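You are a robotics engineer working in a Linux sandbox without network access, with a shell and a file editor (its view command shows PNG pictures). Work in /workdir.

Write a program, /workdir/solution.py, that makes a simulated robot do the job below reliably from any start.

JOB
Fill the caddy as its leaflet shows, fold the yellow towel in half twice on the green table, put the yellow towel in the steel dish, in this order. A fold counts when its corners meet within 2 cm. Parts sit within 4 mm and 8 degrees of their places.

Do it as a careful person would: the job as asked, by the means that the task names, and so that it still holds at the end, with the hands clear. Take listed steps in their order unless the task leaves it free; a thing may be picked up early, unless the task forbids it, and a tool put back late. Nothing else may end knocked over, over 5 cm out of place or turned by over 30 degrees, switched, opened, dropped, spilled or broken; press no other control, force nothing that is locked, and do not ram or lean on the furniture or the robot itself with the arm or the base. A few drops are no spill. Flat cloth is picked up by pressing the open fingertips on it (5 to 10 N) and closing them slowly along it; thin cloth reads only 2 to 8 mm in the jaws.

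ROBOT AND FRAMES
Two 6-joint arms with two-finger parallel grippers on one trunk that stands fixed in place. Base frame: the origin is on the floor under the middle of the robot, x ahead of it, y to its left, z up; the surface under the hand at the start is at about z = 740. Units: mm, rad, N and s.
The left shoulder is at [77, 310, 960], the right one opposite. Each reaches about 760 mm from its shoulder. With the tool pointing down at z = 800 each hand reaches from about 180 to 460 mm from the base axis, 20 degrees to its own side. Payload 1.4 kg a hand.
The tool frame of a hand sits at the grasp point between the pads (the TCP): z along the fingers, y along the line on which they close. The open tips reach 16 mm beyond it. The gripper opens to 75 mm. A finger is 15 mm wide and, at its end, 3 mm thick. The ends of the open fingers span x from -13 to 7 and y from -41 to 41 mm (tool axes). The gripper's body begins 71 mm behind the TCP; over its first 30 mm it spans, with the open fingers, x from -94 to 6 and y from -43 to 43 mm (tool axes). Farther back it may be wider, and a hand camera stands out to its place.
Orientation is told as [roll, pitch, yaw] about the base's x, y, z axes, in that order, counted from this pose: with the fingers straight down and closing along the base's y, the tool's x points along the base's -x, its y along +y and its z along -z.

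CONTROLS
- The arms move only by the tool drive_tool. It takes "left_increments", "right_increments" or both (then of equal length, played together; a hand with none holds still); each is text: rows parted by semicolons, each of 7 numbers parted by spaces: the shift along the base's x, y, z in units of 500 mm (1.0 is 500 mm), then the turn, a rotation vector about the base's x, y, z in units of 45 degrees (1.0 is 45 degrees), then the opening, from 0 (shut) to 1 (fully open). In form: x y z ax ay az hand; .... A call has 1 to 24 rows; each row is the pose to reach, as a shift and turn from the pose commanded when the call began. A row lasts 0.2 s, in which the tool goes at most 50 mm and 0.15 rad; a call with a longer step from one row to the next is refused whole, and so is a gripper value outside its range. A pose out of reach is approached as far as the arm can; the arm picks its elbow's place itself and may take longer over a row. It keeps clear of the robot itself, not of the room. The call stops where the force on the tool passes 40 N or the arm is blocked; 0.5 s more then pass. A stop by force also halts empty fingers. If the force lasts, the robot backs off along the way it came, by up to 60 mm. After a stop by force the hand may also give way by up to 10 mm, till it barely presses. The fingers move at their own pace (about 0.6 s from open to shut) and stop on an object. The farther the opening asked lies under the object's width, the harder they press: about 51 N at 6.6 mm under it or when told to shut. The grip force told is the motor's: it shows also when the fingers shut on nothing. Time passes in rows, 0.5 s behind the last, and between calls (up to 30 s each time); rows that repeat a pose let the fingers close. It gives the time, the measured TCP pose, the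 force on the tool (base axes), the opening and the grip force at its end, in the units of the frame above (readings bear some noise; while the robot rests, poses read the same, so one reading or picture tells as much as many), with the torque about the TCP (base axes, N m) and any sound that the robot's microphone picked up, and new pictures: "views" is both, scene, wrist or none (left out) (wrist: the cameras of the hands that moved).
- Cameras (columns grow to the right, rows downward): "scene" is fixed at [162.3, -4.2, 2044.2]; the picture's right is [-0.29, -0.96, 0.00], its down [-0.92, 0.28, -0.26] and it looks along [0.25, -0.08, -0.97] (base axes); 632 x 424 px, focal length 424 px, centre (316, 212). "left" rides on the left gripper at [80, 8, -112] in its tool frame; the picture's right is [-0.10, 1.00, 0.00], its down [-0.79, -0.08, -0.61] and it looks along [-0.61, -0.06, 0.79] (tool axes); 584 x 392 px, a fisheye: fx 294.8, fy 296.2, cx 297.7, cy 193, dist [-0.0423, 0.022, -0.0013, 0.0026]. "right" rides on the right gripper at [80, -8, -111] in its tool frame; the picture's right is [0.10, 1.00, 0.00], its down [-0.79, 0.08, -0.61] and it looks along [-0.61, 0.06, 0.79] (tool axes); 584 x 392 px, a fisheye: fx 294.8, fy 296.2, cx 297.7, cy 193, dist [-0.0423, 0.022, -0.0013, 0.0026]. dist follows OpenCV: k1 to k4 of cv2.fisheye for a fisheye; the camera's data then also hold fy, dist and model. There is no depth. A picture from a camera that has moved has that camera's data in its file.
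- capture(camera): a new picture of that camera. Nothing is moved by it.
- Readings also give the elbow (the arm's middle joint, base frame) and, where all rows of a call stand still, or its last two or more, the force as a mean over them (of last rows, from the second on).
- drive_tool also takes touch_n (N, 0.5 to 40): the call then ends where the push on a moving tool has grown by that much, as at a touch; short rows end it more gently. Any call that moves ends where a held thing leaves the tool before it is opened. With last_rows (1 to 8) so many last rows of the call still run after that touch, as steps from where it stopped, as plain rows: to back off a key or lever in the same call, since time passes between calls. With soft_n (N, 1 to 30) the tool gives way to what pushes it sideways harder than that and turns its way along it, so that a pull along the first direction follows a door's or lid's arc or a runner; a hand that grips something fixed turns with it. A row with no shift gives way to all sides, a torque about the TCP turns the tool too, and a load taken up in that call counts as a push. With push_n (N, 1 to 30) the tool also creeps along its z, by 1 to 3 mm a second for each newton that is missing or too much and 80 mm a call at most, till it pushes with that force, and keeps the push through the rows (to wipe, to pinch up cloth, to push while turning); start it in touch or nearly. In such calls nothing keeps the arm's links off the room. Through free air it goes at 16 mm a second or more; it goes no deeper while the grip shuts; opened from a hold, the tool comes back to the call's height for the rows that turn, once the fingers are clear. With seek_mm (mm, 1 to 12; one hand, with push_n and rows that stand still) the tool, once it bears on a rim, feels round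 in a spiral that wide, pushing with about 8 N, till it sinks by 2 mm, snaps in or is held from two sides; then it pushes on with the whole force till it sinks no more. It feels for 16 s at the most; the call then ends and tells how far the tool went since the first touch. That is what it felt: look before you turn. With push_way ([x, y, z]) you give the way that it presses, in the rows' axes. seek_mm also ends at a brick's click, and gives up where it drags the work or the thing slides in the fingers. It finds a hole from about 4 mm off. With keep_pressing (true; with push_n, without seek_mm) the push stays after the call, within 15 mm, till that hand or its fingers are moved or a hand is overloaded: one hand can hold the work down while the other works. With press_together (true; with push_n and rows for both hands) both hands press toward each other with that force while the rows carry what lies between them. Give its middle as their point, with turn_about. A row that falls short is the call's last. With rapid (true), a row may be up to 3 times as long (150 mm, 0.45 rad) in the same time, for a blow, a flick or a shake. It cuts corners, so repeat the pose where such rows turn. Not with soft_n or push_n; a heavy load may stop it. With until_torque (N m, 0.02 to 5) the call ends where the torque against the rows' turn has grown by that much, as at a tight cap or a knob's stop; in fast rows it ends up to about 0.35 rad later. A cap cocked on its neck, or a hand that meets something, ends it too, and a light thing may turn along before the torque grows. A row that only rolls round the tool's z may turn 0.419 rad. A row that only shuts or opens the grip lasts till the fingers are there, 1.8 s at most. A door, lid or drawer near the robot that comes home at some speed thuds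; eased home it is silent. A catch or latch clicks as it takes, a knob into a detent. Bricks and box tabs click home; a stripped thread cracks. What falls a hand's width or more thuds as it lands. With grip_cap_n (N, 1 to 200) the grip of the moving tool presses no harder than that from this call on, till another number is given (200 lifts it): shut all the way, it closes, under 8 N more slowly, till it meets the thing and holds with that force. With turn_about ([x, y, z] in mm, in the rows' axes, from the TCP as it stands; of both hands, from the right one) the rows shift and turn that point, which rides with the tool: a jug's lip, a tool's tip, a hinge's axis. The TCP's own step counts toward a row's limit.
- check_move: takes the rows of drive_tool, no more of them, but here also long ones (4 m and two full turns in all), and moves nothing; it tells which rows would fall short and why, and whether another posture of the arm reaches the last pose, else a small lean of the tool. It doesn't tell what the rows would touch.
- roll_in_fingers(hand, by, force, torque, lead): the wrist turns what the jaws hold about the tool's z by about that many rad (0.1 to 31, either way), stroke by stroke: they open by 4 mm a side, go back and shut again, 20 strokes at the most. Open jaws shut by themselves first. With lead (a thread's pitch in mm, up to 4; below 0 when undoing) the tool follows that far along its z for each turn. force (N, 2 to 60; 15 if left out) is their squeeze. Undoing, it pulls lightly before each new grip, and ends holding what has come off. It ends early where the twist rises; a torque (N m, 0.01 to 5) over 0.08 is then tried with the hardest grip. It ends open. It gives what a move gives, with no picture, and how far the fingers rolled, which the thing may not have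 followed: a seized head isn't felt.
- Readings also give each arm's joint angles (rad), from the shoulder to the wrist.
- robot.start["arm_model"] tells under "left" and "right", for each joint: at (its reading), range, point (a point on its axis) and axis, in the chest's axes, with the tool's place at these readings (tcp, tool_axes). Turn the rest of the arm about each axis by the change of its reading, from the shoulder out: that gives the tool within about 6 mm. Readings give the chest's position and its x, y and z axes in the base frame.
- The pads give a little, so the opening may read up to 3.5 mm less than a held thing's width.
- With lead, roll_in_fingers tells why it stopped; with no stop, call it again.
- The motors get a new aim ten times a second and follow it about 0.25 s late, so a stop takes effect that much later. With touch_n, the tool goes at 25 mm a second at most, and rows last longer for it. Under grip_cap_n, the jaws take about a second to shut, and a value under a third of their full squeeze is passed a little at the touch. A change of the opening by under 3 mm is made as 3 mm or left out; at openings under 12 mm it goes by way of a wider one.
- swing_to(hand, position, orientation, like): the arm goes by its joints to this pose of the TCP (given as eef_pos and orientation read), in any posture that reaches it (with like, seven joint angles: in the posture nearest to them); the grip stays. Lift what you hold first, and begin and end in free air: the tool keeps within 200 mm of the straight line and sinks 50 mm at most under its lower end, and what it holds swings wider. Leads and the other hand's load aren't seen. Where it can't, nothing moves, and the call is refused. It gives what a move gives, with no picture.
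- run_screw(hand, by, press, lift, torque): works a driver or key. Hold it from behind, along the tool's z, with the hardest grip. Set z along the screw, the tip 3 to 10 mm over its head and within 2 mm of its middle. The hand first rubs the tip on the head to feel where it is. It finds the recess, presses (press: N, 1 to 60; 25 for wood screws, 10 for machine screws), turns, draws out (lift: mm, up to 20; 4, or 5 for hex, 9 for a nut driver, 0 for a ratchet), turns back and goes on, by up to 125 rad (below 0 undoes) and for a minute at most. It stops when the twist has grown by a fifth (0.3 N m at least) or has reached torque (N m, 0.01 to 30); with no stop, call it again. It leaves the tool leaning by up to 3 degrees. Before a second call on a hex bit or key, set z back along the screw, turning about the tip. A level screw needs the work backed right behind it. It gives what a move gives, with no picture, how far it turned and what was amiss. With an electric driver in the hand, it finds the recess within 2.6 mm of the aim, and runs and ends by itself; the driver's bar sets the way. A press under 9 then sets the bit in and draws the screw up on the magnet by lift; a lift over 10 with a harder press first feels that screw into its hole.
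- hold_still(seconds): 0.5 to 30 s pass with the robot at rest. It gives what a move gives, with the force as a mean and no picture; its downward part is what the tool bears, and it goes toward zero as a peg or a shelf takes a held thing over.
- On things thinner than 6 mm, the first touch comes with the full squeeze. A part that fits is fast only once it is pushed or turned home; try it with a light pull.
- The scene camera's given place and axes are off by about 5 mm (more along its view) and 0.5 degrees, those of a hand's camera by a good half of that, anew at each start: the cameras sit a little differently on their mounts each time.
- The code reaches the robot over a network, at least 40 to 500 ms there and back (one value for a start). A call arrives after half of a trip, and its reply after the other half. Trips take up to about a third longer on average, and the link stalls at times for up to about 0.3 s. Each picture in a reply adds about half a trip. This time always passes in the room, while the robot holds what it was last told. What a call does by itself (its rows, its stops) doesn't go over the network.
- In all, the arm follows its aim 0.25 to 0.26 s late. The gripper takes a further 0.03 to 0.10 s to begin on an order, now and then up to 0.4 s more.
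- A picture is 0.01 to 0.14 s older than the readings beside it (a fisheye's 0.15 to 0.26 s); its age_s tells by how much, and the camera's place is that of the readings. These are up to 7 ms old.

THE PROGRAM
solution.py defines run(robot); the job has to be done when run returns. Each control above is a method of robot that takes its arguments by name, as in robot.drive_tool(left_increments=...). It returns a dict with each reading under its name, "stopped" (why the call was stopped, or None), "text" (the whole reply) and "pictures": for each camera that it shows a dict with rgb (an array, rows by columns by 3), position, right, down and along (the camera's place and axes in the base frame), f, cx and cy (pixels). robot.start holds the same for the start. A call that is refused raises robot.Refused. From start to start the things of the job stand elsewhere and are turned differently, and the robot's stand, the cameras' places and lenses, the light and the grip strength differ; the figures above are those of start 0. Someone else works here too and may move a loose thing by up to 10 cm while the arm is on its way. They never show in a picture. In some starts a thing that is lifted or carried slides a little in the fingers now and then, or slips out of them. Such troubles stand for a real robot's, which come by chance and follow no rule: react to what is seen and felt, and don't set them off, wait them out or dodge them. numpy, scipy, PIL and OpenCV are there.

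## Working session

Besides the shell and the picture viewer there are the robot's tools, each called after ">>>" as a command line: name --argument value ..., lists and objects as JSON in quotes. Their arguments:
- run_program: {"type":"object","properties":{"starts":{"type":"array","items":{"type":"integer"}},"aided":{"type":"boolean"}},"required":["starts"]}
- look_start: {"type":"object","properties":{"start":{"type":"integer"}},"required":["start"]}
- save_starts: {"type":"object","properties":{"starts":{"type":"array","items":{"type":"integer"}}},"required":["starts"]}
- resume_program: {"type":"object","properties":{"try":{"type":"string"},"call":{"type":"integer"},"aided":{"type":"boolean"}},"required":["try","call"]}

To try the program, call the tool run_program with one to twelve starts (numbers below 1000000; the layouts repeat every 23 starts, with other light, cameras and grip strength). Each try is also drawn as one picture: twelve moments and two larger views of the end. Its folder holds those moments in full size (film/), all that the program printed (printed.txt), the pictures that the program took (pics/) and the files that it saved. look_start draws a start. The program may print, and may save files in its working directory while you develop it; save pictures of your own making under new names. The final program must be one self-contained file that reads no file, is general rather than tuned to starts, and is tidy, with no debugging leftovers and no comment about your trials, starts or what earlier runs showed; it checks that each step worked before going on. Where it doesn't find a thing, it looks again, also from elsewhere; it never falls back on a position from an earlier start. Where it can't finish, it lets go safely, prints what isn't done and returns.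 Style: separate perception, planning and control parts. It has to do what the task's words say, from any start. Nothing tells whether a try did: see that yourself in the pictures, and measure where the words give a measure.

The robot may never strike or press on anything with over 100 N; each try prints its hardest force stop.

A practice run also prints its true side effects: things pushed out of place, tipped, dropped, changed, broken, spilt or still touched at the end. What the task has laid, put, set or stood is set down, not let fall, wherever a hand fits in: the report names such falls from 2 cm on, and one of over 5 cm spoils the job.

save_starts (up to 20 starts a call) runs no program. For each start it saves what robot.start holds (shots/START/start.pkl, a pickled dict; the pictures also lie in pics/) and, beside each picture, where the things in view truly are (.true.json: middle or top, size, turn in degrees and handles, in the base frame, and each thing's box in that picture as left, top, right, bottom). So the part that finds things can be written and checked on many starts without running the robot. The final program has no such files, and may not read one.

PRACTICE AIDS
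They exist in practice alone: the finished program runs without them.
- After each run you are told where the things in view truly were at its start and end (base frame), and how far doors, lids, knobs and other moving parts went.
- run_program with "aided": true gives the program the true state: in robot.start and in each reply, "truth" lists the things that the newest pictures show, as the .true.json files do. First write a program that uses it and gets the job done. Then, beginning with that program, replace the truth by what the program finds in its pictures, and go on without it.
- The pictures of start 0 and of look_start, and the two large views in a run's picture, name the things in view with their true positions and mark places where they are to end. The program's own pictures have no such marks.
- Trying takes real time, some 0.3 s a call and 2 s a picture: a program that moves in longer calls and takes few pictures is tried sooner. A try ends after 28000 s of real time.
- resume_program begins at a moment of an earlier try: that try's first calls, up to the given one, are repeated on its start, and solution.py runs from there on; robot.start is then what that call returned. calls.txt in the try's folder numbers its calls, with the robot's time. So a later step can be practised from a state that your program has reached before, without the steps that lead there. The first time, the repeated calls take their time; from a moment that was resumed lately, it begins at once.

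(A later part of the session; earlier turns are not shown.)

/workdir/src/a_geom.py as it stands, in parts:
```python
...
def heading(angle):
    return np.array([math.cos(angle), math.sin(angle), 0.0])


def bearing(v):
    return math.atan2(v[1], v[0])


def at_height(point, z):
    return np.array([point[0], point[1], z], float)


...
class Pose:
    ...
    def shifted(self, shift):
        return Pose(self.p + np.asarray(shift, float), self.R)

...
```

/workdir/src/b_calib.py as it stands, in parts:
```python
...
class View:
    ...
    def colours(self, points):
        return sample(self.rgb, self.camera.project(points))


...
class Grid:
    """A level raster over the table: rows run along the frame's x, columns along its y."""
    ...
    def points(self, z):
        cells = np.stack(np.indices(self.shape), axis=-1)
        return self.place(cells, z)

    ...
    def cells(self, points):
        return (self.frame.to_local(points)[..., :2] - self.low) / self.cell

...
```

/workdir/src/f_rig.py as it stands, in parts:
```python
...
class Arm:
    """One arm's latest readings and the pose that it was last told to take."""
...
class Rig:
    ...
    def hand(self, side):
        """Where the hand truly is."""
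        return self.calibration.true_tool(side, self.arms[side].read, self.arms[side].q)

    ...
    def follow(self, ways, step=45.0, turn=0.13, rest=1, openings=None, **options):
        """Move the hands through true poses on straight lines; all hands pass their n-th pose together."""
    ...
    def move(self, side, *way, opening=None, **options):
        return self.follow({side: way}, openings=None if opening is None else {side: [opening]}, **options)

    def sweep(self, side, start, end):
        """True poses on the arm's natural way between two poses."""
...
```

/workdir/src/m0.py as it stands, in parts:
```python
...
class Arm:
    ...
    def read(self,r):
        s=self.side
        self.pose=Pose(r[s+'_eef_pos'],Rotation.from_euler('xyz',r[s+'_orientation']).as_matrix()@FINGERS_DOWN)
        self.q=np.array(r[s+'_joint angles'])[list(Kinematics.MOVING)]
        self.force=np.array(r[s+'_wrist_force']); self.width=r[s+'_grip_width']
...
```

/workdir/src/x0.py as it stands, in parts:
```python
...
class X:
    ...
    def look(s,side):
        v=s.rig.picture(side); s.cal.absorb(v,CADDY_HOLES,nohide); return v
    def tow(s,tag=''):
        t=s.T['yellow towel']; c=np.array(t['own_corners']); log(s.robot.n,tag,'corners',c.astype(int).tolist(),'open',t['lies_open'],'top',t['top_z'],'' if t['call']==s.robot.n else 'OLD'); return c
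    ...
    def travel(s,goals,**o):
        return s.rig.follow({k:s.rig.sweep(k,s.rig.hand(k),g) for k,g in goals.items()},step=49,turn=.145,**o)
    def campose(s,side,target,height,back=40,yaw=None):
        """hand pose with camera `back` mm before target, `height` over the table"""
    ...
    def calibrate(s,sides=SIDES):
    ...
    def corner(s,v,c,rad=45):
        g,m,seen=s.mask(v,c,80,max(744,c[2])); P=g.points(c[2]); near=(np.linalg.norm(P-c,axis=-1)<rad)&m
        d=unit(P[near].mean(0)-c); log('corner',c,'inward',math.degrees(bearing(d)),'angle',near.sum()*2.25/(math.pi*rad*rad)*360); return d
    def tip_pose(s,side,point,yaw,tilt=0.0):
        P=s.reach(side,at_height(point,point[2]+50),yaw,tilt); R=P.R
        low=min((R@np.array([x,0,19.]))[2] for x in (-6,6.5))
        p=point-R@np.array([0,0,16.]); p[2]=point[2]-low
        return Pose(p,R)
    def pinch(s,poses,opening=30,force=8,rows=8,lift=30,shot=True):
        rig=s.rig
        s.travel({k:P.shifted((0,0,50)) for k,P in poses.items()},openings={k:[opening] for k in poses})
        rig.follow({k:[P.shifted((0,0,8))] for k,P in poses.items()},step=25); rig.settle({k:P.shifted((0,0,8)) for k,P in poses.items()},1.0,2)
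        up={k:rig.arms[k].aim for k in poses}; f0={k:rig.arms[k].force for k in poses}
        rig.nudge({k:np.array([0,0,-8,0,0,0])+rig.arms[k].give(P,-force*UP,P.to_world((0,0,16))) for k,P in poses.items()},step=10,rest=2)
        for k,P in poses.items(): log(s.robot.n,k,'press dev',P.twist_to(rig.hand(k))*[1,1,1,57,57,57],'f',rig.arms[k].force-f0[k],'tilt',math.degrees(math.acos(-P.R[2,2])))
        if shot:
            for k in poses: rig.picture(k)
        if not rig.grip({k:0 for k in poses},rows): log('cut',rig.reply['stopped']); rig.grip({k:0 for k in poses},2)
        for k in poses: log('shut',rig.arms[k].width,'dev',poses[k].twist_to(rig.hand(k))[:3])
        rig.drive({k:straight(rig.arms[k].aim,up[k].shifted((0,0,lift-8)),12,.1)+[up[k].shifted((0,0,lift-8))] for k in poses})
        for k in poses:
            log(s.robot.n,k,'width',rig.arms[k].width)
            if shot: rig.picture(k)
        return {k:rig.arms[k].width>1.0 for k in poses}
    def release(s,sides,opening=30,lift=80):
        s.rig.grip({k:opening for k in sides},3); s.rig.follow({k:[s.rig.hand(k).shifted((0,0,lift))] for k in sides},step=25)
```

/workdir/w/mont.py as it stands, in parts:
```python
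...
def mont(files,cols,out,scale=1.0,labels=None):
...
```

>>> run_program --starts '[3,4,6,8,9,13,14,20]' --aided true

```text
start 3: the program ran to its end; ended at 292 s after 134 calls; force stops 0; side effects: none; picture: runs/008_start3/film.png
truly, at the start (base frame, mm): wooden caddy middle [233.0, 109.0, 752.0], turned -90.0 degrees; lather bowl middle [262.0, 285.0, 761.0], turned -96.0 degrees; lather brush middle [420.0, -13.0, 785.0], turned -178.0 degrees; wax stick middle [363.0, 171.0, 768.0], turned -72.0 degrees; aftershave flask middle [261.0, -168.0, 785.0], turned -63.0 degrees; talc shaker middle [354.0, 11.0, 777.0], turned 35.0 degrees; beard oil middle [338.0, -89.0, 772.0], turned -40.0 degrees; soap cake middle [419.0, 153.0, 753.0], turned -83.0 degrees; bowl lid middle [449.0, 227.0, 753.0], turned -175.0 degrees; yellow towel middle [326.0, -301.0, 760.0], its own corners [[341.0, -243.0, 743.0], [231.0, -354.0, 749.0], [346.0, -468.0, 743.0], [418.0, -269.0, 743.0]], 34% lying open; green table top [460.0, -250.0, 740.0], turned -90.0 degrees; steel dish top [295.0, -635.0, 744.0], turned -90.0 degrees; label feeder middle [341.0, 730.0, 777.0], turned -90.0 degrees
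truly, at the end (base frame, mm): wooden caddy middle [233.0, 109.0, 752.0], turned -90.0 degrees; lather bowl middle [262.0, 285.0, 761.0], turned -96.0 degrees; lather brush middle [420.0, -13.0, 785.0], turned -178.0 degrees; wax stick middle [363.0, 171.0, 768.0], turned -72.0 degrees; aftershave flask middle [261.0, -168.0, 785.0], turned -63.0 degrees; talc shaker middle [354.0, 11.0, 777.0], turned 35.0 degrees; beard oil middle [338.0, -89.0, 772.0], turned -40.0 degrees; soap cake middle [419.0, 153.0, 753.0], turned -83.0 degrees; bowl lid middle [449.0, 227.0, 753.0], turned -175.0 degrees; yellow towel middle [324.0, -307.0, 758.0], its own corners [[341.0, -243.0, 743.0], [229.0, -352.0, 749.0], [307.0, -478.0, 760.0], [418.0, -270.0, 743.0]], 36% lying open; green table top [460.0, -250.0, 740.0], turned -90.0 degrees; steel dish top [295.0, -635.0, 744.0], turned -90.0 degrees; steel dish middle [295.0, -635.0, 755.0], turned -90.0 degrees; label feeder middle [341.0, 730.0, 777.0], turned -90.0 degrees

start 4: the program ran to its end; ended at 287 s after 134 calls; force stops 0; side effects: none; picture: runs/008_start4/film.png
truly, at the start (base frame, mm): wooden caddy middle [289.0, 181.0, 752.0], turned -91.0 degrees; lather bowl middle [410.0, 307.0, 761.0], turned -115.0 degrees; lather brush middle [526.0, 107.0, 785.0], turned 22.0 degrees; wax stick middle [445.0, 104.0, 768.0], turned 107.0 degrees; aftershave flask middle [545.0, 190.0, 785.0], turned 84.0 degrees; talc shaker middle [587.0, -22.0, 777.0], turned 131.0 degrees; beard oil middle [567.0, 29.0, 772.0], turned -10.0 degrees; soap cake middle [494.0, 38.0, 753.0], turned -125.0 degrees; bowl lid middle [576.0, 341.0, 753.0], turned 130.0 degrees; yellow towel middle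 [442.0, -159.0, 757.0], its own corners [[459.0, -97.0, 743.0], [342.0, -203.0, 750.0], [457.0, -333.0, 743.0], [554.0, -105.0, 743.0]], 38% lying open; green table top [560.0, -150.0, 740.0], turned -90.0 degrees; steel dish top [395.0, -535.0, 744.0], turned -90.0 degrees; steel dish middle [395.0, -535.0, 755.0], turned -90.0 degrees
truly, at the end (base frame, mm): wooden caddy middle [289.0, 181.0, 752.0], turned -91.0 degrees; lather bowl middle [410.0, 307.0, 761.0], turned -115.0 degrees; lather brush middle [526.0, 107.0, 785.0], turned 22.0 degrees; wax stick middle [445.0, 104.0, 768.0], turned 107.0 degrees; aftershave flask middle [545.0, 190.0, 785.0], turned 84.0 degrees; talc shaker middle [587.0, -22.0, 777.0], turned 131.0 degrees; beard oil middle [567.0, 29.0, 772.0], turned -10.0 degrees; soap cake middle [494.0, 38.0, 753.0], turned -125.0 degrees; bowl lid middle [576.0, 341.0, 753.0], turned 130.0 degrees; yellow towel middle [450.0, -171.0, 755.0], its own corners [[459.0, -98.0, 743.0], [344.0, -254.0, 744.0], [513.0, -349.0, 743.0], [557.0, -110.0, 743.0]], 39% lying open; green table top [560.0, -150.0, 740.0], turned -90.0 degrees; steel dish top [395.0, -535.0, 744.0], turned -90.0 degrees; steel dish middle [395.0, -535.0, 755.0], turned -90.0 degrees

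start 6: the program ran to its end; ended at 280 s after 135 calls; force stops 0; side effects: none; picture: runs/008_start6/film.png
truly, at the start (base frame, mm): wooden caddy middle [261.0, 223.0, 752.0], turned -96.0 degrees; lather bowl middle [310.0, 416.0, 761.0], turned -64.0 degrees; lather brush middle [458.0, 4.0, 785.0], turned -93.0 degrees; wax stick middle [378.0, 68.0, 768.0], turned 120.0 degrees; aftershave flask middle [548.0, 196.0, 785.0], turned -31.0 degrees; talc shaker middle [277.0, 43.0, 777.0], turned -170.0 degrees; beard oil middle [559.0, 314.0, 772.0], turned 56.0 degrees; soap cake middle [418.0, 438.0, 753.0], turned -79.0 degrees; bowl lid middle [458.0, 287.0, 753.0], turned 38.0 degrees; yellow towel middle [405.0, -77.0, 761.0], its own corners [[425.0, -14.0, 743.0], [318.0, -128.0, 748.0], [430.0, -234.0, 743.0], [499.0, -32.0, 763.0]], 30% lying open; green table top [510.0, -100.0, 740.0], turned -90.0 degrees; steel dish top [345.0, -485.0, 744.0], turned -90.0 degrees
truly, at the end (base frame, mm): wooden caddy middle [261.0, 223.0, 752.0], turned -96.0 degrees; lather bowl middle [310.0, 416.0, 761.0], turned -64.0 degrees; lather brush middle [458.0, 4.0, 785.0], turned -93.0 degrees; wax stick middle [378.0, 68.0, 768.0], turned 120.0 degrees; aftershave flask middle [548.0, 196.0, 785.0], turned -31.0 degrees; talc shaker middle [277.0, 43.0, 777.0], turned -170.0 degrees; beard oil middle [559.0, 314.0, 772.0], turned 56.0 degrees; soap cake middle [418.0, 438.0, 753.0], turned -79.0 degrees; bowl lid middle [458.0, 287.0, 753.0], turned 38.0 degrees; yellow towel middle [411.0, -97.0, 759.0], its own corners [[424.0, -13.0, 743.0], [312.0, -133.0, 744.0], [401.0, -247.0, 761.0], [513.0, -56.0, 743.0]], 34%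 lying open; green table top [510.0, -100.0, 740.0], turned -90.0 degrees; steel dish middle [345.0, -485.0, 755.0], turned -90.0 degrees

start 8: the program ran to its end; ended at 251 s after 132 calls; force stops 0; side effects: none; picture: runs/008_start8/film.png
truly, at the start (base frame, mm): wooden caddy middle [250.0, 231.0, 752.0], turned -95.0 degrees; lather bowl middle [385.0, 203.0, 761.0], turned -94.0 degrees; lather brush middle [252.0, 383.0, 785.0], turned -72.0 degrees; wax stick middle [560.0, 437.0, 768.0], turned -12.0 degrees; aftershave flask middle [431.0, 91.0, 785.0], turned -108.0 degrees; talc shaker middle [447.0, 218.0, 777.0], turned -97.0 degrees; beard oil middle [537.0, 151.0, 772.0], turned -37.0 degrees; soap cake middle [513.0, 28.0, 753.0], turned 155.0 degrees; bowl lid middle [487.0, 306.0, 753.0], turned 87.0 degrees; yellow towel middle [402.0, -67.0, 758.0], its own corners [[403.0, 20.0, 743.0], [307.0, -121.0, 749.0], [417.0, -231.0, 743.0], [489.0, -41.0, 743.0]], 35% lying open; green table top [510.0, -100.0, 740.0], turned -90.0 degrees; steel dish top [345.0, -485.0, 744.0], turned -90.0 degrees
truly, at the end (base frame, mm): wooden caddy middle [250.0, 231.0, 752.0], turned -95.0 degrees; lather bowl middle [385.0, 203.0, 761.0], turned -94.0 degrees; lather brush middle [252.0, 383.0, 785.0], turned -72.0 degrees; wax stick middle [560.0, 437.0, 768.0], turned -12.0 degrees; aftershave flask middle [431.0, 91.0, 785.0], turned -108.0 degrees; talc shaker middle [447.0, 218.0, 777.0], turned -97.0 degrees; beard oil middle [537.0, 151.0, 772.0], turned -37.0 degrees; soap cake middle [513.0, 28.0, 753.0], turned 155.0 degrees; bowl lid middle [487.0, 306.0, 753.0], turned 87.0 degrees; yellow towel middle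 [400.0, -72.0, 757.0], its own corners [[403.0, 20.0, 743.0], [302.0, -114.0, 750.0], [374.0, -240.0, 743.0], [489.0, -44.0, 743.0]], 36% lying open; green table top [510.0, -100.0, 740.0], turned -90.0 degrees; steel dish middle [345.0, -485.0, 755.0], turned -90.0 degrees

start 9: the program ran to its end; ended at 237 s after 136 calls; force stops 0; side effects: none; picture: runs/008_start9/film.png
truly, at the start (base frame, mm): wooden caddy middle [217.0, 151.0, 752.0], turned -96.0 degrees; lather bowl middle [450.0, -49.0, 761.0], turned 9.0 degrees; lather brush middle [389.0, 75.0, 785.0], turned -28.0 degrees; wax stick middle [453.0, 60.0, 768.0], turned 98.0 degrees; aftershave flask middle [278.0, 356.0, 785.0], turned -90.0 degrees; talc shaker middle [501.0, 203.0, 777.0], turned 173.0 degrees; beard oil middle [448.0, 197.0, 772.0], turned 50.0 degrees; soap cake middle [293.0, -63.0, 753.0], turned -83.0 degrees; bowl lid middle [352.0, 230.0, 753.0], turned 23.0 degrees; yellow towel middle [411.0, -200.0, 761.0], its own corners [[361.0, -127.0, 756.0], [331.0, -274.0, 747.0], [491.0, -346.0, 743.0], [477.0, -138.0, 743.0]], 34% lying open; green table top [460.0, -150.0, 740.0], turned -90.0 degrees; steel dish top [295.0, -535.0, 744.0], turned -90.0 degrees; label feeder middle [341.0, 830.0, 777.0], turned -90.0 degrees
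truly, at the end (base frame, mm): wooden caddy middle [217.0, 151.0, 752.0], turned -96.0 degrees; lather bowl middle [450.0, -49.0, 761.0], turned 9.0 degrees; lather brush middle [389.0, 75.0, 785.0], turned -28.0 degrees; wax stick middle [453.0, 60.0, 768.0], turned 98.0 degrees; aftershave flask middle [278.0, 356.0, 785.0], turned -90.0 degrees; talc shaker middle [501.0, 203.0, 777.0], turned 173.0 degrees; beard oil middle [448.0, 197.0, 772.0], turned 50.0 degrees; soap cake middle [293.0, -63.0, 753.0], turned -83.0 degrees; bowl lid middle [352.0, 230.0, 753.0], turned 23.0 degrees; yellow towel middle [414.0, -209.0, 758.0], its own corners [[365.0, -116.0, 754.0], [333.0, -289.0, 744.0], [457.0, -360.0, 743.0], [479.0, -133.0, 743.0]], 37% lying open; green table top [460.0, -150.0, 740.0], turned -90.0 degrees; steel dish top [295.0, -535.0, 744.0], turned -90.0 degrees; steel dish middle [295.0, -535.0, 755.0], turned -90.0 degrees; label feeder middle [341.0, 830.0, 777.0], turned -90.0 degrees

start 13: the program ran to its end; ended at 215 s after 123 calls; force stops 0; side effects: none; picture: runs/008_start13/film.png
truly, at the start (base frame, mm): wooden caddy middle [295.0, 181.0, 752.0], turned -94.0 degrees; lather bowl middle [329.0, 352.0, 761.0], turned -151.0 degrees; lather brush middle [489.0, 254.0, 785.0], turned 48.0 degrees; wax stick middle [431.0, 132.0, 768.0], turned 171.0 degrees; aftershave flask middle [526.0, 118.0, 785.0], turned 8.0 degrees; talc shaker middle [429.0, 282.0, 777.0], turned -20.0 degrees; beard oil middle [303.0, -117.0, 772.0], turned 2.0 degrees; soap cake middle [393.0, -43.0, 753.0], turned -17.0 degrees; bowl lid middle [444.0, 361.0, 753.0], turned -124.0 degrees; yellow towel middle [359.0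, -212.0, 760.0], its own corners [[375.0, -128.0, 743.0], [247.0, -209.0, 765.0], [309.0, -368.0, 743.0], [474.0, -216.0, 743.0]], 35% lying open; green table top [510.0, -150.0, 740.0], turned -90.0 degrees; steel dish top [345.0, -535.0, 744.0], turned -90.0 degrees; label feeder middle [391.0, 830.0, 777.0], turned -90.0 degrees
truly, at the end (base frame, mm): wooden caddy middle [295.0, 181.0, 752.0], turned -94.0 degrees; lather bowl middle [329.0, 352.0, 761.0], turned -151.0 degrees; lather brush middle [489.0, 254.0, 785.0], turned 48.0 degrees; wax stick middle [431.0, 132.0, 768.0], turned 171.0 degrees; aftershave flask middle [526.0, 118.0, 785.0], turned 8.0 degrees; talc shaker middle [429.0, 282.0, 777.0], turned -20.0 degrees; beard oil middle [303.0, -117.0, 772.0], turned 2.0 degrees; soap cake middle [393.0, -43.0, 753.0], turned -17.0 degrees; bowl lid middle [444.0, 361.0, 753.0], turned -124.0 degrees; yellow towel middle [347.0, -217.0, 758.0], its own corners [[375.0, -128.0, 743.0], [240.0, -212.0, 757.0], [246.0, -377.0, 743.0], [484.0, -224.0, 743.0]], 37% lying open; green table top [510.0, -150.0, 740.0], turned -90.0 degrees; steel dish top [345.0, -535.0, 744.0], turned -90.0 degrees; steel dish middle [345.0, -535.0, 755.0], turned -90.0 degrees; label feeder middle [391.0, 830.0, 777.0], turned -90.0 degrees

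start 14: the program ran to its end; ended at 231 s after 134 calls; force stops 0; side effects: none; picture: runs/008_start14/film.png
truly, at the start (base frame, mm): wooden caddy middle [201.0, -19.0, 752.0], turned 96.0 degrees; lather bowl middle [320.0, 158.0, 761.0], turned 25.0 degrees; lather brush middle [344.0, 312.0, 785.0], turned -39.0 degrees; wax stick middle [240.0, 292.0, 768.0], turned -128.0 degrees; aftershave flask middle [471.0, 215.0, 785.0], turned 92.0 degrees; talc shaker middle [400.0, 38.0, 777.0], turned 2.0 degrees; beard oil middle [481.0, 153.0, 772.0], turned -158.0 degrees; soap cake middle [487.0, 40.0, 753.0], turned 115.0 degrees; bowl lid middle [471.0, 341.0, 753.0], turned -55.0 degrees; yellow towel middle [356.0, -201.0, 762.0], its own corners [[370.0, -135.0, 743.0], [262.0, -251.0, 749.0], [379.0, -366.0, 743.0], [443.0, -157.0, 743.0]], 31% lying open; green table top [460.0, -150.0, 740.0], turned -90.0 degrees; steel dish top [295.0, -535.0, 744.0], turned -90.0 degrees; caddy leaflet middle [658.0, 73.0, 873.0], turned -88.0 degrees
truly, at the end (base frame, mm): wooden caddy middle [201.0, -19.0, 752.0], turned 96.0 degrees; lather bowl middle [320.0, 158.0, 761.0], turned 25.0 degrees; lather brush middle [344.0, 312.0, 785.0], turned -39.0 degrees; wax stick middle [240.0, 292.0, 768.0], turned -128.0 degrees; aftershave flask middle [471.0, 215.0, 785.0], turned 92.0 degrees; talc shaker middle [400.0, 38.0, 777.0], turned 2.0 degrees; beard oil middle [481.0, 153.0, 772.0], turned -158.0 degrees; soap cake middle [487.0, 40.0, 753.0], turned 115.0 degrees; bowl lid middle [471.0, 341.0, 753.0], turned -55.0 degrees; yellow towel middle [355.0, -208.0, 760.0], its own corners [[370.0, -135.0, 743.0], [260.0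, -244.0, 753.0], [330.0, -372.0, 743.0], [446.0, -155.0, 743.0]], 33% lying open; green table top [460.0, -150.0, 740.0], turned -90.0 degrees; steel dish top [295.0, -535.0, 744.0], turned -90.0 degrees; steel dish middle [295.0, -535.0, 755.0], turned -90.0 degrees; caddy leaflet middle [658.0, 73.0, 873.0], turned -88.0 degrees

start 20: the program ran to its end; ended at 246 s after 135 calls; force stops 0; side effects: none; picture: runs/008_start20/film.png
truly, at the start (base frame, mm): wooden caddy middle [281.0, 131.0, 752.0], turned -91.0 degrees; lather bowl middle [632.0, 151.0, 761.0], turned 4.0 degrees; lather brush middle [424.0, -7.0, 785.0], turned -164.0 degrees; wax stick middle [628.0, -31.0, 768.0], turned 149.0 degrees; aftershave flask middle [424.0, 231.0, 785.0], turned -164.0 degrees; talc shaker middle [607.0, 38.0, 777.0], turned -172.0 degrees; beard oil middle [349.0, 280.0, 772.0], turned -171.0 degrees; soap cake middle [468.0, 95.0, 753.0], turned 67.0 degrees; bowl lid middle [627.0, 366.0, 753.0], turned -85.0 degrees; yellow towel middle [418.0, -132.0, 758.0], its own corners [[415.0, -70.0, 743.0], [340.0, -211.0, 749.0], [490.0, -287.0, 743.0], [500.0, -80.0, 743.0]], 35% lying open; green table top [560.0, -150.0, 740.0], turned -90.0 degrees; steel dish top [395.0, -535.0, 744.0], turned -90.0 degrees
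truly, at the end (base frame, mm): wooden caddy middle [281.0, 131.0, 752.0], turned -91.0 degrees; lather bowl middle [632.0, 151.0, 761.0], turned 4.0 degrees; lather brush middle [424.0, -7.0, 785.0], turned -164.0 degrees; wax stick middle [628.0, -31.0, 768.0], turned 149.0 degrees; aftershave flask middle [424.0, 231.0, 785.0], turned -164.0 degrees; talc shaker middle [607.0, 38.0, 777.0], turned -172.0 degrees; beard oil middle [349.0, 280.0, 772.0], turned -171.0 degrees; soap cake middle [468.0, 95.0, 753.0], turned 67.0 degrees; bowl lid middle [627.0, 366.0, 753.0], turned -85.0 degrees; yellow towel middle [417.0, -135.0, 759.0], its own corners [[415.0, -70.0, 742.0], [338.0, -208.0, 753.0], [439.0, -295.0, 743.0], [500.0, -82.0, 743.0]], 32% lying open; green table top [560.0, -150.0, 740.0], turned -90.0 degrees; steel dish top [395.0, -535.0, 744.0], turned -90.0 degrees; steel dish middle [395.0, -535.0, 755.0], turned -90.0 degrees
```

```bash
cd /workdir; cat runs/008_*/dbg.txt | grep RES | sort -k2,2n -k4,4n | awk '{printf "%s %s F%s r%s y%s t%s -> %s | ", $2,$3,$4,$5,$6,$7,$9; if (NR%4==0) print ""}'; head -30 runs/008_start4/dbg.txt
```

```text
22 14 F3 r12 y0.0 t0.0 -> 2.9 | 22 14 F3 r12 y0.7 t0.5 -> 0.0 | 22 14 F3 r12 y0.7 t0.5 -> 3.5 | 22 14 F3 r4 y0.0 t0.5 -> 0.0 | 
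22 6 F3 r12 y0.0 t0.0 -> 0.0 | 22 14 F6 r12 y0.0 t0.0 -> 4.3 | 22 14 F6 r12 y0.7 t0.5 -> 0.0 | 22 14 F6 r4 y0.0 t0.0 -> 6.9 | 
22 14 F6 r4 y0.7 t0.0 -> 0.0 | 22 14 F6 r4 y0.7 t0.5 -> 2.7 | 22 14 F6 r4 y0.7 t0.5 -> 3.5 | 22 6 F6 r4 y0.0 t0.0 -> 2.2 | 
22 6 F6 r4 y0.7 t0.0 -> 0.0 | 22 14 F10 r4 y0.0 t0.0 -> 0.0 | 22 14 F10 r4 y0.0 t0.0 -> 3.0 | 22 6 F10 r12 y0.7 t0.0 -> 0.0 | 
22 6 F10 r4 y0.0 t0.0 -> 0.0 | 22 6 F10 r4 y0.2 t0.0 -> 0.0 | 22 6 F10 r4 y0.7 t0.0 -> 0.0 | 22 6 F10 r4 y0.7 t0.0 -> 3.4 | 
34 14 F3 r12 y-0.0 t0.0 -> 6.8 | 34 14 F3 r12 y0.0 t0.5 -> 4.4 | 34 14 F3 r4 y-0.0 t0.0 -> 4.0 | 34 14 F3 r4 y0.7 t0.0 -> 7.0 | 
34 6 F3 r12 y0.0 t0.0 -> 4.2 | 34 6 F3 r4 y-0.0 t0.0 -> 3.4 | 34 6 F3 r4 y0.0 t0.0 -> 3.5 | 34 6 F3 r4 y0.7 t0.5 -> 2.4 | 
34 14 F6 r12 y0.0 t0.0 -> 4.3 | 34 14 F6 r4 y0.2 t0.0 -> 4.7 | 34 14 F6 r4 y0.7 t0.0 -> 4.2 | 34 6 F6 r12 y0.0 t0.0 -> 4.7 | 
34 6 F6 r12 y0.7 t0.0 -> 3.5 | 34 6 F6 r12 y0.7 t0.0 -> 4.3 | 34 6 F6 r4 y0.0 t0.5 -> 4.1 | 34 14 F10 r12 y-0.0 t0.0 -> 4.6 | 
34 14 F10 r12 y0.7 t0.0 -> 4.2 | 34 14 F10 r12 y0.7 t0.0 -> 4.8 | 34 14 F10 r4 y-0.0 t0.0 -> 3.8 | 34 14 F10 r4 y0.0 t0.0 -> 3.9 | 
34 6 F10 r12 y0.7 t0.0 -> 4.2 | 34 6 F10 r12 y0.7 t0.5 -> 3.7 | 34 6 F10 r4 y0.0 t0.0 -> 5.3 | 34 6 F10 r4 y0.7 t0.0 -> 3.8 | 
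34 6 F10 r4 y0.7 t0.5 -> 0.0 | 48 14 F3 r12 y0.0 t0.0 -> 4.8 | 48 14 F3 r12 y0.0 t0.5 -> 4.7 | 48 14 F3 r12 y0.0 t0.5 -> 7.0 | 
48 14 F3 r4 y0.7 t0.5 -> 4.6 | 48 6 F3 r12 y0.0 t0.0 -> 4.3 | 48 6 F3 r4 y0.7 t0.0 -> 4.0 | 48 14 F6 r12 y0.0 t0.5 -> 4.4 | 
48 14 F6 r12 y0.5 t0.0 -> 5.4 | 48 14 F6 r12 y0.7 t0.5 -> 0.0 | 48 14 F6 r4 y0.0 t0.0 -> 4.7 | 48 14 F6 r4 y0.0 t0.5 -> 5.7 | 
48 14 F6 r4 y0.2 t0.0 -> 5.0 | 48 6 F6 r12 y0.0 t0.0 -> 4.5 | 48 6 F6 r12 y0.0 t0.0 -> 5.7 | 48 6 F6 r12 y0.7 t0.0 -> 5.4 | 
48 6 F6 r4 y-0.0 t0.0 -> 6.1 | 48 6 F6 r4 y0.2 t0.0 -> 4.2 | 48 6 F6 r4 y0.7 t0.0 -> 4.9 | 48 14 F10 r12 y0.0 t0.5 -> 6.5 | 
48 14 F10 r12 y0.7 t0.0 -> 6.9 | 48 14 F10 r12 y0.7 t0.5 -> 0.0 | 48 14 F10 r12 y0.7 t0.5 -> 3.9 | 48 14 F10 r12 y0.7 t0.5 -> 4.3 | 
48 6 F10 r12 y0.0 t0.0 -> 6.7 | 48 6 F10 r12 y0.0 t0.5 -> 7.2 | 48 6 F10 r12 y0.7 t0.0 -> 4.6 | 48 6 F10 r12 y0.7 t0.5 -> 4.1 | 
48 6 F10 r4 y0.0 t0.0 -> 4.8 | 48 6 F10 r4 y0.0 t0.0 -> 6.5 | 48 6 F10 r4 y0.7 t0.5 -> 4.6 | 62 14 F3 r12 y0.0 t0.0 -> 6.1 | 
62 14 F3 r12 y0.0 t0.5 -> 4.3 | 62 14 F3 r4 y0.0 t0.0 -> 7.8 | 62 14 F3 r4 y0.0 t0.5 -> 4.3 | 62 6 F3 r12 y-0.0 t0.0 -> 4.3 | 
62 6 F3 r12 y0.2 t0.0 -> 5.0 | 62 6 F3 r4 y0.0 t0.0 -> 6.5 | 62 6 F3 r4 y0.7 t0.5 -> 6.5 | 62 14 F6 r12 y0.0 t0.5 -> 8.7 | 
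62 6 F6 r12 y0.0 t0.0 -> 6.2 | 62 6 F6 r4 y0.0 t0.0 -> 6.1 | 62 6 F6 r4 y0.7 t0.0 -> 6.8 | 62 14 F10 r4 y-0.0 t0.0 -> 6.5 | 
62 14 F10 r4 y0.0 t0.5 -> 4.4 | 62 14 F10 r4 y0.2 t0.0 -> 6.5 | 62 6 F10 r12 y-0.0 t0.0 -> 7.6 | 62 6 F10 r12 y0.7 t0.0 -> 4.7 | 
62 6 F10 r12 y0.7 t0.5 -> 0.0 | 62 6 F10 r4 y0.0 t0.0 -> 4.4 | 62 6 F10 r4 y0.0 t0.0 -> 6.2 | 62 6 F10 r4 y0.7 t0.5 -> 4.9 | 
7  corners [[459, -97, 743], [342, -203, 750], [457, -333, 743], [554, -105, 743]] open 0.38 top 797.0 
9  corners [[459, -97, 743], [342, -203, 750], [457, -333, 743], [554, -105, 743]] open 0.38 top 797.0 
corner [ 457. -333.  743.] inward 85.86354215271979 angle 78.3042320012125
14 right press dev [-1.7  1.9 -0.9  0.3  0.8 -0.1] f [-1.5 -0.1 10. ] tilt 0.0
shut 0.0 dev [ 0.5  1.5 -0.4]
16 right width 0.0
RES 22 14 10 4 0.0 0.0 False 0.0
18  corners [[459, -97, 743], [342, -203, 750], [453, -335, 743], [555, -106, 743]] open 0.38 top 797.0 
corner [ 453. -335.  743.] inward 84.35674362277042 angle 72.19268218648372
22 right press dev [-1.3  0.4 -0.1  0.   0.2  0.2] f [-1.6  0.6  5. ] tilt 28.647889756541154
shut 4.3 dev [ 6.   0.4 -0.1]
24 right width 4.3
RES 62 14 3 12 0.0 0.5 True 4.3
28  corners [[459, -97, 743], [342, -202, 750], [441, -338, 769], [554, -115, 743]] open 0.36 top 797.0 
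corner [ 441. -338.  769.] inward 67.8097952900344 angle 57.42310346755583
32 right press dev [-1.6  1.  -1.4  0.3  0.2  0.1] f [-1.5 -1.   9.9] tilt 0.0
shut 5.0 dev [-5.9  6.8 -1.6]
34 right width 4.7
RES 62 6 10 12 0.7 0.0 True 4.7
38  corners [[459, -97, 743], [341, -200, 750], [420, -338, 743], [554, -115, 743]] open 0.37 top 797.0 
corner [ 420. -338.  743.] inward 80.72762798741917 angle 79.70479550042118
42 right press dev [-7.6 -1.1 -1.2 -0.2  1.4  0. ] f [-0.2 -0.1 11.9] tilt 28.647889756541154
cut stopped in row 9 (right hand): the held thing left the tool; the commanded pose is now the measured one
shut 4.3 dev [ 1.2 -1.3  2. ]
45 right width 4.3
RES 48 14 10 12 0.7 0.5 True 4.3
49  corners [[459, -97, 743], [341, -196, 756], [418, -306, 757], [554, -115, 743]] open 0.36 top 793.0 
corner [ 418. -306.  757.] inward 59.718791122430815 angle 60.35155442044671
54 right press dev [ 1.5 -0.1  3.9 -0.1 -0.6 -0.2] f [ 2.8 -0.2  3.8] tilt 0.0
cut stopped in row 9 (right hand): the held thing left the tool; the commanded pose is now the measured one
```

```bash
cd /workdir; cat runs/008_*/dbg.txt | grep RES | awk '{k=($2>30); n[k]++; if($8=="True") s[k]++} END{print s[1],n[1],s[0],n[0]}'
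python3 - <<'E'
s=open('src/x0.py').read()
s=s.replace("def pinch(s,poses,opening=30,force=8,rows=8,lift=30,shot=True)","def pinch(s,poses,opening=40,force=5,rows=6,lift=25,shot=False)")
s=s.replace("def release(s,sides,opening=30,lift=80)","def release(s,sides,opening=40,lift=60)")
s+='''    def over(s,tag,side='right',h=330):
        mid=np.array(s.T['yellow towel']['centre']); c=np.array(s.T['yellow towel']['own_corners'])
        s.travel({side:s.campose(side,mid,h,110)},openings={side:[75]}); v=s.look(side); c=s.tow(tag)
        g=Grid((150,mid[1]-300),(750,mid[1]+300),1.5); im=np.nan_to_num(v.colours(g.points(744.))).clip(0,255).astype(np.uint8)[::-1,::-1,::-1].copy()
        for i,q in enumerate(c):
            a=g.cells(q); cv2.putText(im,str(i),(int(g.shape[1]-a[1])-4,int(g.shape[0]-a[0])+4),0,.45,(0,0,255),1)
        cv2.imwrite(f'top_{s.robot.n:03d}_{tag}.png',im)
        return v,c
    def take(s,side,v,c,inset=28,**o):
        d=s.corner(v,c); P=s.tip_pose(side,at_height(c+inset*d,742),bearing(d)); ok=s.pinch({side:P},**o)[side]; return P,d,ok
    def drag(s,side,pt,yaw,up=15,release=True):
        Q=s.tip_pose(side,at_height(pt,742),yaw)
        s.rig.follow({side:s.rig.sweep(side,s.rig.hand(side),Q.shifted((0,0,up)))},step=25)
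        if release: s.rig.move(side,Q.shifted((0,0,5)),step=15); s.release([side])
'''
open('src/x0.py','w').write(s)
E
cat > w/tops.py <<'E'
import sys,glob; sys.path.insert(0,'/workdir/w'); from mont import mont
import numpy as np
runs=sorted(glob.glob(f'/workdir/runs/{sys.argv[1]}*')); sc=float(sys.argv[2]) if len(sys.argv)>2 else .75
F=[sorted(glob.glob(r+'/top_*.png')) for r in runs]; n=max(map(len,F)); ims=[];lab=[]
for r,f in zip(runs,F):
    ims+=f+[np.zeros((9,9,3),np.uint8)]*(n-len(f)); lab+=[r.split('start')[-1]+' '+x.split('top_')[-1][:-4] for x in f]+['']*(n-len(f))
cols=n*max(1,int(1900/(401*sc*n)))
mont(ims,cols,'/workdir/w/a.png',scale=sc,labels=lab)
E
cat > solution.py <<'E'
import sys; sys.path.insert(0,'/workdir/src')
from x0 import *
def run(robot):
    x=X(robot); rig=x.rig; x.calibrate(['right']); T=x.T; tab=np.array(T['green table']['top'])
    key=int(T['wooden caddy']['centre'][0])
    turn,dist={289:(0,200),261:(0.4,200),250:(0.8,230),217:(0,200),292:(0.4,260),281:(0.8,300)}[key]
    v,c=x.over('a')
    P,d,ok=x.take('right',v,c[2])
    way=heading(bearing(c[2]-c[1])+turn)
    pt=c[2]+28*d+way*dist
    x.drag('right',pt,bearing(pt-np.array([60,-300,0]))+0.9)
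    v,c=x.over('b')
    P,d,ok=x.take('right',v,c[1])
    x.drag('right',np.array([tab[0]-230,tab[1]+60,0]),-0.3)
    v,c=x.over('c')
E
```

```text
72 76 9 20
```

>>> run_program --starts '[4,6,8,9,21,20]' --aided true

```text
start 4: the program ran to its end; ended at 57 s after 33 calls; force stops 0; side effects: none; picture: runs/009_start4/film.png
truly, at the start (base frame, mm): wooden caddy middle [289.0, 181.0, 752.0], turned -91.0 degrees; lather bowl middle [410.0, 307.0, 761.0], turned -115.0 degrees; lather brush middle [526.0, 107.0, 785.0], turned 22.0 degrees; wax stick middle [445.0, 104.0, 768.0], turned 107.0 degrees; aftershave flask middle [545.0, 190.0, 785.0], turned 84.0 degrees; talc shaker middle [587.0, -22.0, 777.0], turned 131.0 degrees; beard oil middle [567.0, 29.0, 772.0], turned -10.0 degrees; soap cake middle [494.0, 38.0, 753.0], turned -125.0 degrees; bowl lid middle [576.0, 341.0, 753.0], turned 130.0 degrees; yellow towel middle [442.0, -159.0, 757.0], its own corners [[459.0, -97.0, 743.0], [342.0, -203.0, 750.0], [457.0, -333.0, 743.0], [554.0, -105.0, 743.0]], 38% lying open; green table top [560.0, -150.0, 740.0], turned -90.0 degrees; steel dish top [395.0, -535.0, 744.0], turned -90.0 degrees; steel dish middle [395.0, -535.0, 755.0], turned -90.0 degrees
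truly, at the end (base frame, mm): wooden caddy middle [289.0, 181.0, 752.0], turned -91.0 degrees; lather bowl middle [410.0, 307.0, 761.0], turned -115.0 degrees; lather brush middle [526.0, 107.0, 785.0], turned 22.0 degrees; wax stick middle [445.0, 104.0, 768.0], turned 107.0 degrees; aftershave flask middle [545.0, 190.0, 785.0], turned 84.0 degrees; talc shaker middle [587.0, -22.0, 777.0], turned 131.0 degrees; beard oil middle [567.0, 29.0, 772.0], turned -10.0 degrees; soap cake middle [494.0, 38.0, 753.0], turned -125.0 degrees; bowl lid middle [576.0, 341.0, 753.0], turned 130.0 degrees; yellow towel middle [532.0, -294.0, 752.0], its own corners [[523.0, -215.0, 743.0], [412.0, -335.0, 744.0], [609.0, -503.0, 743.0], [648.0, -240.0, 743.0]], 49% lying open; green table top [560.0, -150.0, 740.0], turned -90.0 degrees; steel dish top [395.0, -535.0, 744.0], turned -90.0 degrees; steel dish middle [395.0, -535.0, 755.0], turned -90.0 degrees

start 6: the program crashed; ended at 45 s after 22 calls; force stops 0; side effects: none; picture: runs/009_start6/film.png
truly, at the start (base frame, mm): wooden caddy middle [261.0, 223.0, 752.0], turned -96.0 degrees; lather bowl middle [310.0, 416.0, 761.0], turned -64.0 degrees; lather brush middle [458.0, 4.0, 785.0], turned -93.0 degrees; wax stick middle [378.0, 68.0, 768.0], turned 120.0 degrees; aftershave flask middle [548.0, 196.0, 785.0], turned -31.0 degrees; talc shaker middle [277.0, 43.0, 777.0], turned -170.0 degrees; beard oil middle [559.0, 314.0, 772.0], turned 56.0 degrees; soap cake middle [418.0, 438.0, 753.0], turned -79.0 degrees; bowl lid middle [458.0, 287.0, 753.0], turned 38.0 degrees; yellow towel middle [405.0, -77.0, 761.0], its own corners [[425.0, -14.0, 743.0], [318.0, -128.0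, 748.0], [430.0, -234.0, 743.0], [499.0, -32.0, 763.0]], 30% lying open; green table top [510.0, -100.0, 740.0], turned -90.0 degrees; steel dish top [345.0, -485.0, 744.0], turned -90.0 degrees
truly, at the end (base frame, mm): wooden caddy middle [261.0, 223.0, 752.0], turned -96.0 degrees; lather bowl middle [310.0, 416.0, 761.0], turned -64.0 degrees; lather brush middle [458.0, 4.0, 785.0], turned -93.0 degrees; wax stick middle [378.0, 68.0, 768.0], turned 120.0 degrees; aftershave flask middle [548.0, 196.0, 785.0], turned -31.0 degrees; talc shaker middle [277.0, 43.0, 777.0], turned -170.0 degrees; beard oil middle [559.0, 314.0, 772.0], turned 56.0 degrees; soap cake middle [418.0, 438.0, 753.0], turned -79.0 degrees; bowl lid middle [458.0, 287.0, 753.0], turned 38.0 degrees; yellow towel middle [494.0, -138.0, 751.0], its own corners [[421.0, -10.0, 743.0], [406.0, -280.0, 744.0], [669.0, -291.0, 754.0], [541.0, 20.0, 743.0]], 56% lying open; green table top [510.0, -100.0, 740.0], turned -90.0 degrees; steel dish top [345.0, -485.0, 744.0], turned -90.0 degrees; steel dish middle [345.0, -485.0, 755.0], turned -90.0 degrees
/workdir/src/x0.py:54: RuntimeWarning: Mean of empty slice.
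  d=unit(P[near].mean(0)-c); log('corner',c,'inward',math.degrees(bearing(d)),'angle',near.sum()*2.25/(math.pi*rad*rad)*360); return d
  ret = um.true_divide(
Traceback (most recent call last):
  File "solution.py", line 13, in run
    P,d,ok=x.take('right',v,c[1])
           ~~~~~~^^^^^^^^^^^^^^^^
  File "/workdir/src/x0.py", line 87, in take
    d=s.corner(v,c); P=s.tip_pose(side,at_height(c+inset*d,742),bearing(d)); ok=s.pinch({side:P},**o)[side]; return P,d,ok
                       ~~~~~~~~~~^^^^^^^^^^^^^^^^^^^^^^^^^^^^^^^^^^^^^^^^^^
  File "/workdir/src/x0.py", line 56, in tip_pose
    P=s.reach(side,at_height(point,point[2]+50),yaw,tilt); R=P.R
                                                             ^^^
AttributeError: 'NoneType' object has no attribute 'R'

start 8: the program ran to its end; ended at 59 s after 34 calls; force stops 0; side effects: none; picture: runs/009_start8/film.png
truly, at the start (base frame, mm): wooden caddy middle [250.0, 231.0, 752.0], turned -95.0 degrees; lather bowl middle [385.0, 203.0, 761.0], turned -94.0 degrees; lather brush middle [252.0, 383.0, 785.0], turned -72.0 degrees; wax stick middle [560.0, 437.0, 768.0], turned -12.0 degrees; aftershave flask middle [431.0, 91.0, 785.0], turned -108.0 degrees; talc shaker middle [447.0, 218.0, 777.0], turned -97.0 degrees; beard oil middle [537.0, 151.0, 772.0], turned -37.0 degrees; soap cake middle [513.0, 28.0, 753.0], turned 155.0 degrees; bowl lid middle [487.0, 306.0, 753.0], turned 87.0 degrees; yellow towel middle [402.0, -67.0, 758.0], its own corners [[403.0, 20.0, 743.0], [307.0, -121.0, 749.0], [417.0, -231.0, 743.0], [489.0, -41.0, 743.0]], 35% lying open; green table top [510.0, -100.0, 740.0], turned -90.0 degrees; steel dish top [345.0, -485.0, 744.0], turned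 -90.0 degrees
truly, at the end (base frame, mm): wooden caddy middle [250.0, 231.0, 752.0], turned -95.0 degrees; lather bowl middle [385.0, 203.0, 761.0], turned -94.0 degrees; lather brush middle [252.0, 383.0, 785.0], turned -72.0 degrees; wax stick middle [560.0, 437.0, 768.0], turned -12.0 degrees; aftershave flask middle [431.0, 91.0, 785.0], turned -108.0 degrees; talc shaker middle [447.0, 218.0, 777.0], turned -97.0 degrees; beard oil middle [537.0, 151.0, 772.0], turned -37.0 degrees; soap cake middle [513.0, 28.0, 753.0], turned 155.0 degrees; bowl lid middle [487.0, 306.0, 753.0], turned 87.0 degrees; yellow towel middle [521.0, -103.0, 752.0], its own corners [[426.0, -2.0, 744.0], [503.0, -283.0, 744.0], [689.0, -224.0, 747.0], [526.0, -52.0, 743.0]], 51% lying open; green table top [510.0, -100.0, 740.0], turned -90.0 degrees; steel dish top [345.0, -485.0, 744.0], turned -90.0 degrees; caddy leaflet middle [725.0, 228.0, 873.0], turned -95.0 degrees

start 9: the program ran to its end; ended at 74 s after 34 calls; force stops 0; side effects: none; picture: runs/009_start9/film.png
truly, at the start (base frame, mm): wooden caddy middle [217.0, 151.0, 752.0], turned -96.0 degrees; lather bowl middle [450.0, -49.0, 761.0], turned 9.0 degrees; lather brush middle [389.0, 75.0, 785.0], turned -28.0 degrees; wax stick middle [453.0, 60.0, 768.0], turned 98.0 degrees; aftershave flask middle [278.0, 356.0, 785.0], turned -90.0 degrees; talc shaker middle [501.0, 203.0, 777.0], turned 173.0 degrees; beard oil middle [448.0, 197.0, 772.0], turned 50.0 degrees; soap cake middle [293.0, -63.0, 753.0], turned -83.0 degrees; bowl lid middle [352.0, 230.0, 753.0], turned 23.0 degrees; yellow towel middle [411.0, -200.0, 761.0], its own corners [[361.0, -127.0,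 756.0], [331.0, -274.0, 747.0], [491.0, -346.0, 743.0], [477.0, -138.0, 743.0]], 34% lying open; green table top [460.0, -150.0, 740.0], turned -90.0 degrees; steel dish top [295.0, -535.0, 744.0], turned -90.0 degrees; label feeder middle [341.0, 830.0, 777.0], turned -90.0 degrees
truly, at the end (base frame, mm): wooden caddy middle [217.0, 151.0, 752.0], turned -96.0 degrees; lather bowl middle [450.0, -49.0, 761.0], turned 9.0 degrees; lather brush middle [389.0, 75.0, 785.0], turned -28.0 degrees; wax stick middle [453.0, 60.0, 768.0], turned 98.0 degrees; aftershave flask middle [278.0, 356.0, 785.0], turned -90.0 degrees; talc shaker middle [501.0, 203.0, 777.0], turned 173.0 degrees; beard oil middle [448.0, 197.0, 772.0], turned 50.0 degrees; soap cake middle [293.0, -63.0, 753.0], turned -83.0 degrees; bowl lid middle [352.0, 230.0, 753.0], turned 23.0 degrees; yellow towel middle [447.0, -190.0, 750.0], its own corners [[322.0, -45.0, 748.0], [287.0, -230.0, 744.0], [508.0, -391.0, 749.0], [504.0, -158.0, 743.0]], 63% lying open; green table top [460.0, -150.0, 740.0], turned -90.0 degrees; steel dish top [295.0, -535.0, 744.0], turned -90.0 degrees; label feeder middle [341.0, 830.0, 777.0], turned -90.0 degrees; steel dish middle [295.0, -535.0, 755.0], turned -90.0 degrees

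start 21: the program ran to its end; ended at 60 s after 34 calls; force stops 0; side effects: none; picture: runs/009_start21/film.png
truly, at the start (base frame, mm): wooden caddy middle [292.0, 138.0, 752.0], turned -81.0 degrees; lather bowl middle [388.0, 316.0, 761.0], turned 86.0 degrees; lather brush middle [448.0, 122.0, 785.0], turned 49.0 degrees; wax stick middle [407.0, 28.0, 768.0], turned 94.0 degrees; aftershave flask middle [590.0, 125.0, 785.0], turned 165.0 degrees; talc shaker middle [536.0, 60.0, 777.0], turned -18.0 degrees; beard oil middle [608.0, 265.0, 772.0], turned -174.0 degrees; soap cake middle [510.0, 186.0, 753.0], turned -7.0 degrees; bowl lid middle [531.0, 269.0, 753.0], turned -59.0 degrees; yellow towel middle [463.0, -144.0, 759.0], its own corners [[495.0, -80.0, 743.0], [361.0, -169.0, 752.0], [439.0, -304.0, 743.0], [578.0, -139.0, 745.0]], 33% lying open; green table top [560.0, -150.0, 740.0], turned -90.0 degrees; steel dish top [395.0, -535.0, 744.0], turned -90.0 degrees
truly, at the end (base frame, mm): wooden caddy middle [292.0, 138.0, 752.0], turned -81.0 degrees; lather bowl middle [388.0, 316.0, 761.0], turned 86.0 degrees; lather brush middle [448.0, 122.0, 785.0], turned 49.0 degrees; wax stick middle [407.0, 28.0, 768.0], turned 94.0 degrees; aftershave flask middle [590.0, 125.0, 785.0], turned 165.0 degrees; talc shaker middle [536.0, 60.0, 777.0], turned -18.0 degrees; beard oil middle [608.0, 265.0, 772.0], turned -174.0 degrees; soap cake middle [510.0, 186.0, 753.0], turned -7.0 degrees; bowl lid middle [531.0, 269.0, 753.0], turned -59.0 degrees; yellow towel middle [596.0, -278.0, 749.0], its own corners [[451.0, -117.0, 749.0], [463.0, -393.0, 744.0], [638.0, -441.0, 743.0], [711.0, -127.0, 743.0]],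 68% lying open; green table top [560.0, -150.0, 740.0], turned -90.0 degrees; steel dish top [395.0, -535.0, 744.0], turned -90.0 degrees; steel dish middle [395.0, -535.0, 755.0], turned -90.0 degrees

start 20: the program ran to its end; ended at 60 s after 35 calls; force stops 0; side effects: none; picture: runs/009_start20/film.png
truly, at the start (base frame, mm): wooden caddy middle [281.0, 131.0, 752.0], turned -91.0 degrees; lather bowl middle [632.0, 151.0, 761.0], turned 4.0 degrees; lather brush middle [424.0, -7.0, 785.0], turned -164.0 degrees; wax stick middle [628.0, -31.0, 768.0], turned 149.0 degrees; aftershave flask middle [424.0, 231.0, 785.0], turned -164.0 degrees; talc shaker middle [607.0, 38.0, 777.0], turned -172.0 degrees; beard oil middle [349.0, 280.0, 772.0], turned -171.0 degrees; soap cake middle [468.0, 95.0, 753.0], turned 67.0 degrees; bowl lid middle [627.0, 366.0, 753.0], turned -85.0 degrees; yellow towel middle [418.0, -132.0, 758.0], its own corners [[415.0, -70.0, 743.0], [340.0, -211.0, 749.0], [490.0, -287.0, 743.0], [500.0, -80.0, 743.0]], 35% lying open; green table top [560.0, -150.0, 740.0], turned -90.0 degrees; steel dish top [395.0, -535.0, 744.0], turned -90.0 degrees
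truly, at the end (base frame, mm): wooden caddy middle [281.0, 131.0, 752.0], turned -91.0 degrees; lather bowl middle [632.0, 151.0, 761.0], turned 4.0 degrees; lather brush middle [424.0, -7.0, 785.0], turned -164.0 degrees; wax stick middle [628.0, -31.0, 768.0], turned 149.0 degrees; aftershave flask middle [424.0, 231.0, 785.0], turned -164.0 degrees; talc shaker middle [607.0, 38.0, 777.0], turned -172.0 degrees; beard oil middle [349.0, 280.0, 772.0], turned -171.0 degrees; soap cake middle [468.0, 95.0, 753.0], turned 67.0 degrees; bowl lid middle [627.0, 366.0, 753.0], turned -85.0 degrees; yellow towel middle [477.0, -98.0, 753.0], its own corners [[481.0, -56.0, 743.0], [311.0, -89.0, 743.0], [492.0, -287.0, 748.0], [582.0, -83.0, 743.0]], 50% lying open; green table top [560.0, -150.0, 740.0], turned -90.0 degrees; steel dish top [395.0, -535.0, 744.0], turned -90.0 degrees; caddy leaflet middle [783.0, 102.0, 873.0], turned -90.0 degrees
```

```bash
cd /workdir; grep -h "width\|corners" runs/009_*/dbg.txt | cut -c1-130; python3 w/tops.py 009
```

```text
9 a corners [[415, -70, 743], [340, -211, 749], [490, -287, 743], [500, -80, 743]] open 0.35 top 800.0 
16 right width 3.6
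22 b corners [[523, -99, 743], [617, -289, 744], [839, -130, 755], [611, -70, 743]] open 0.47 top 783.0 
29 right width 3.6
35 c corners [[481, -56, 743], [311, -89, 743], [492, -287, 748], [582, -83, 743]] open 0.5 top 789.0 
9 a corners [[495, -80, 743], [361, -169, 752], [439, -304, 743], [578, -139, 745]] open 0.33 top 797.0 
15 right width 3.3
21 b corners [[451, -117, 749], [468, -386, 744], [639, -433, 743], [711, -127, 743]] open 0.67 top 775.0 
28 right width 0.0
34 c corners [[451, -117, 749], [463, -393, 744], [638, -441, 743], [711, -127, 743]] open 0.68 top 775.0 
9 a corners [[459, -97, 743], [342, -203, 750], [457, -333, 743], [554, -105, 743]] open 0.38 top 797.0 
15 right width 3.6
21 b corners [[523, -215, 743], [419, -339, 746], [612, -502, 752], [648, -240, 743]] open 0.48 top 780.0 
27 right width 0.0
33 c corners [[523, -215, 743], [412, -335, 744], [609, -503, 743], [648, -240, 743]] open 0.49 top 779.0 
9 a corners [[425, -14, 743], [318, -128, 748], [430, -234, 743], [499, -32, 763]] open 0.3 top 801.0 
16 right width 5.5
22 b corners [[421, -10, 743], [406, -280, 744], [669, -291, 754], [541, 20, 743]] open 0.56 top 780.0 
9 a corners [[403, 20, 743], [307, -121, 749], [417, -231, 743], [489, -41, 743]] open 0.35 top 799.0 
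15 right width 5.4
21 b corners [[422, -5, 744], [500, -273, 743], [686, -226, 749], [526, -52, 743]] open 0.5 top 787.0 
28 right width 0.0
34 c corners [[426, -2, 744], [503, -283, 744], [689, -224, 747], [526, -52, 743]] open 0.51 top 786.0 
9 a corners [[361, -127, 756], [331, -274, 747], [491, -346, 743], [477, -138, 743]] open 0.34 top 800.0 
15 right width 5.3
21 b corners [[340, -199, 749], [461, -373, 744], [698, -431, 764], [534, -200, 743]] open 0.59 top 778.0 
28 right width 0.0
34 c corners [[322, -45, 748], [287, -230, 744], [508, -391, 749], [504, -158, 743]] open 0.63 top 778.0 
```

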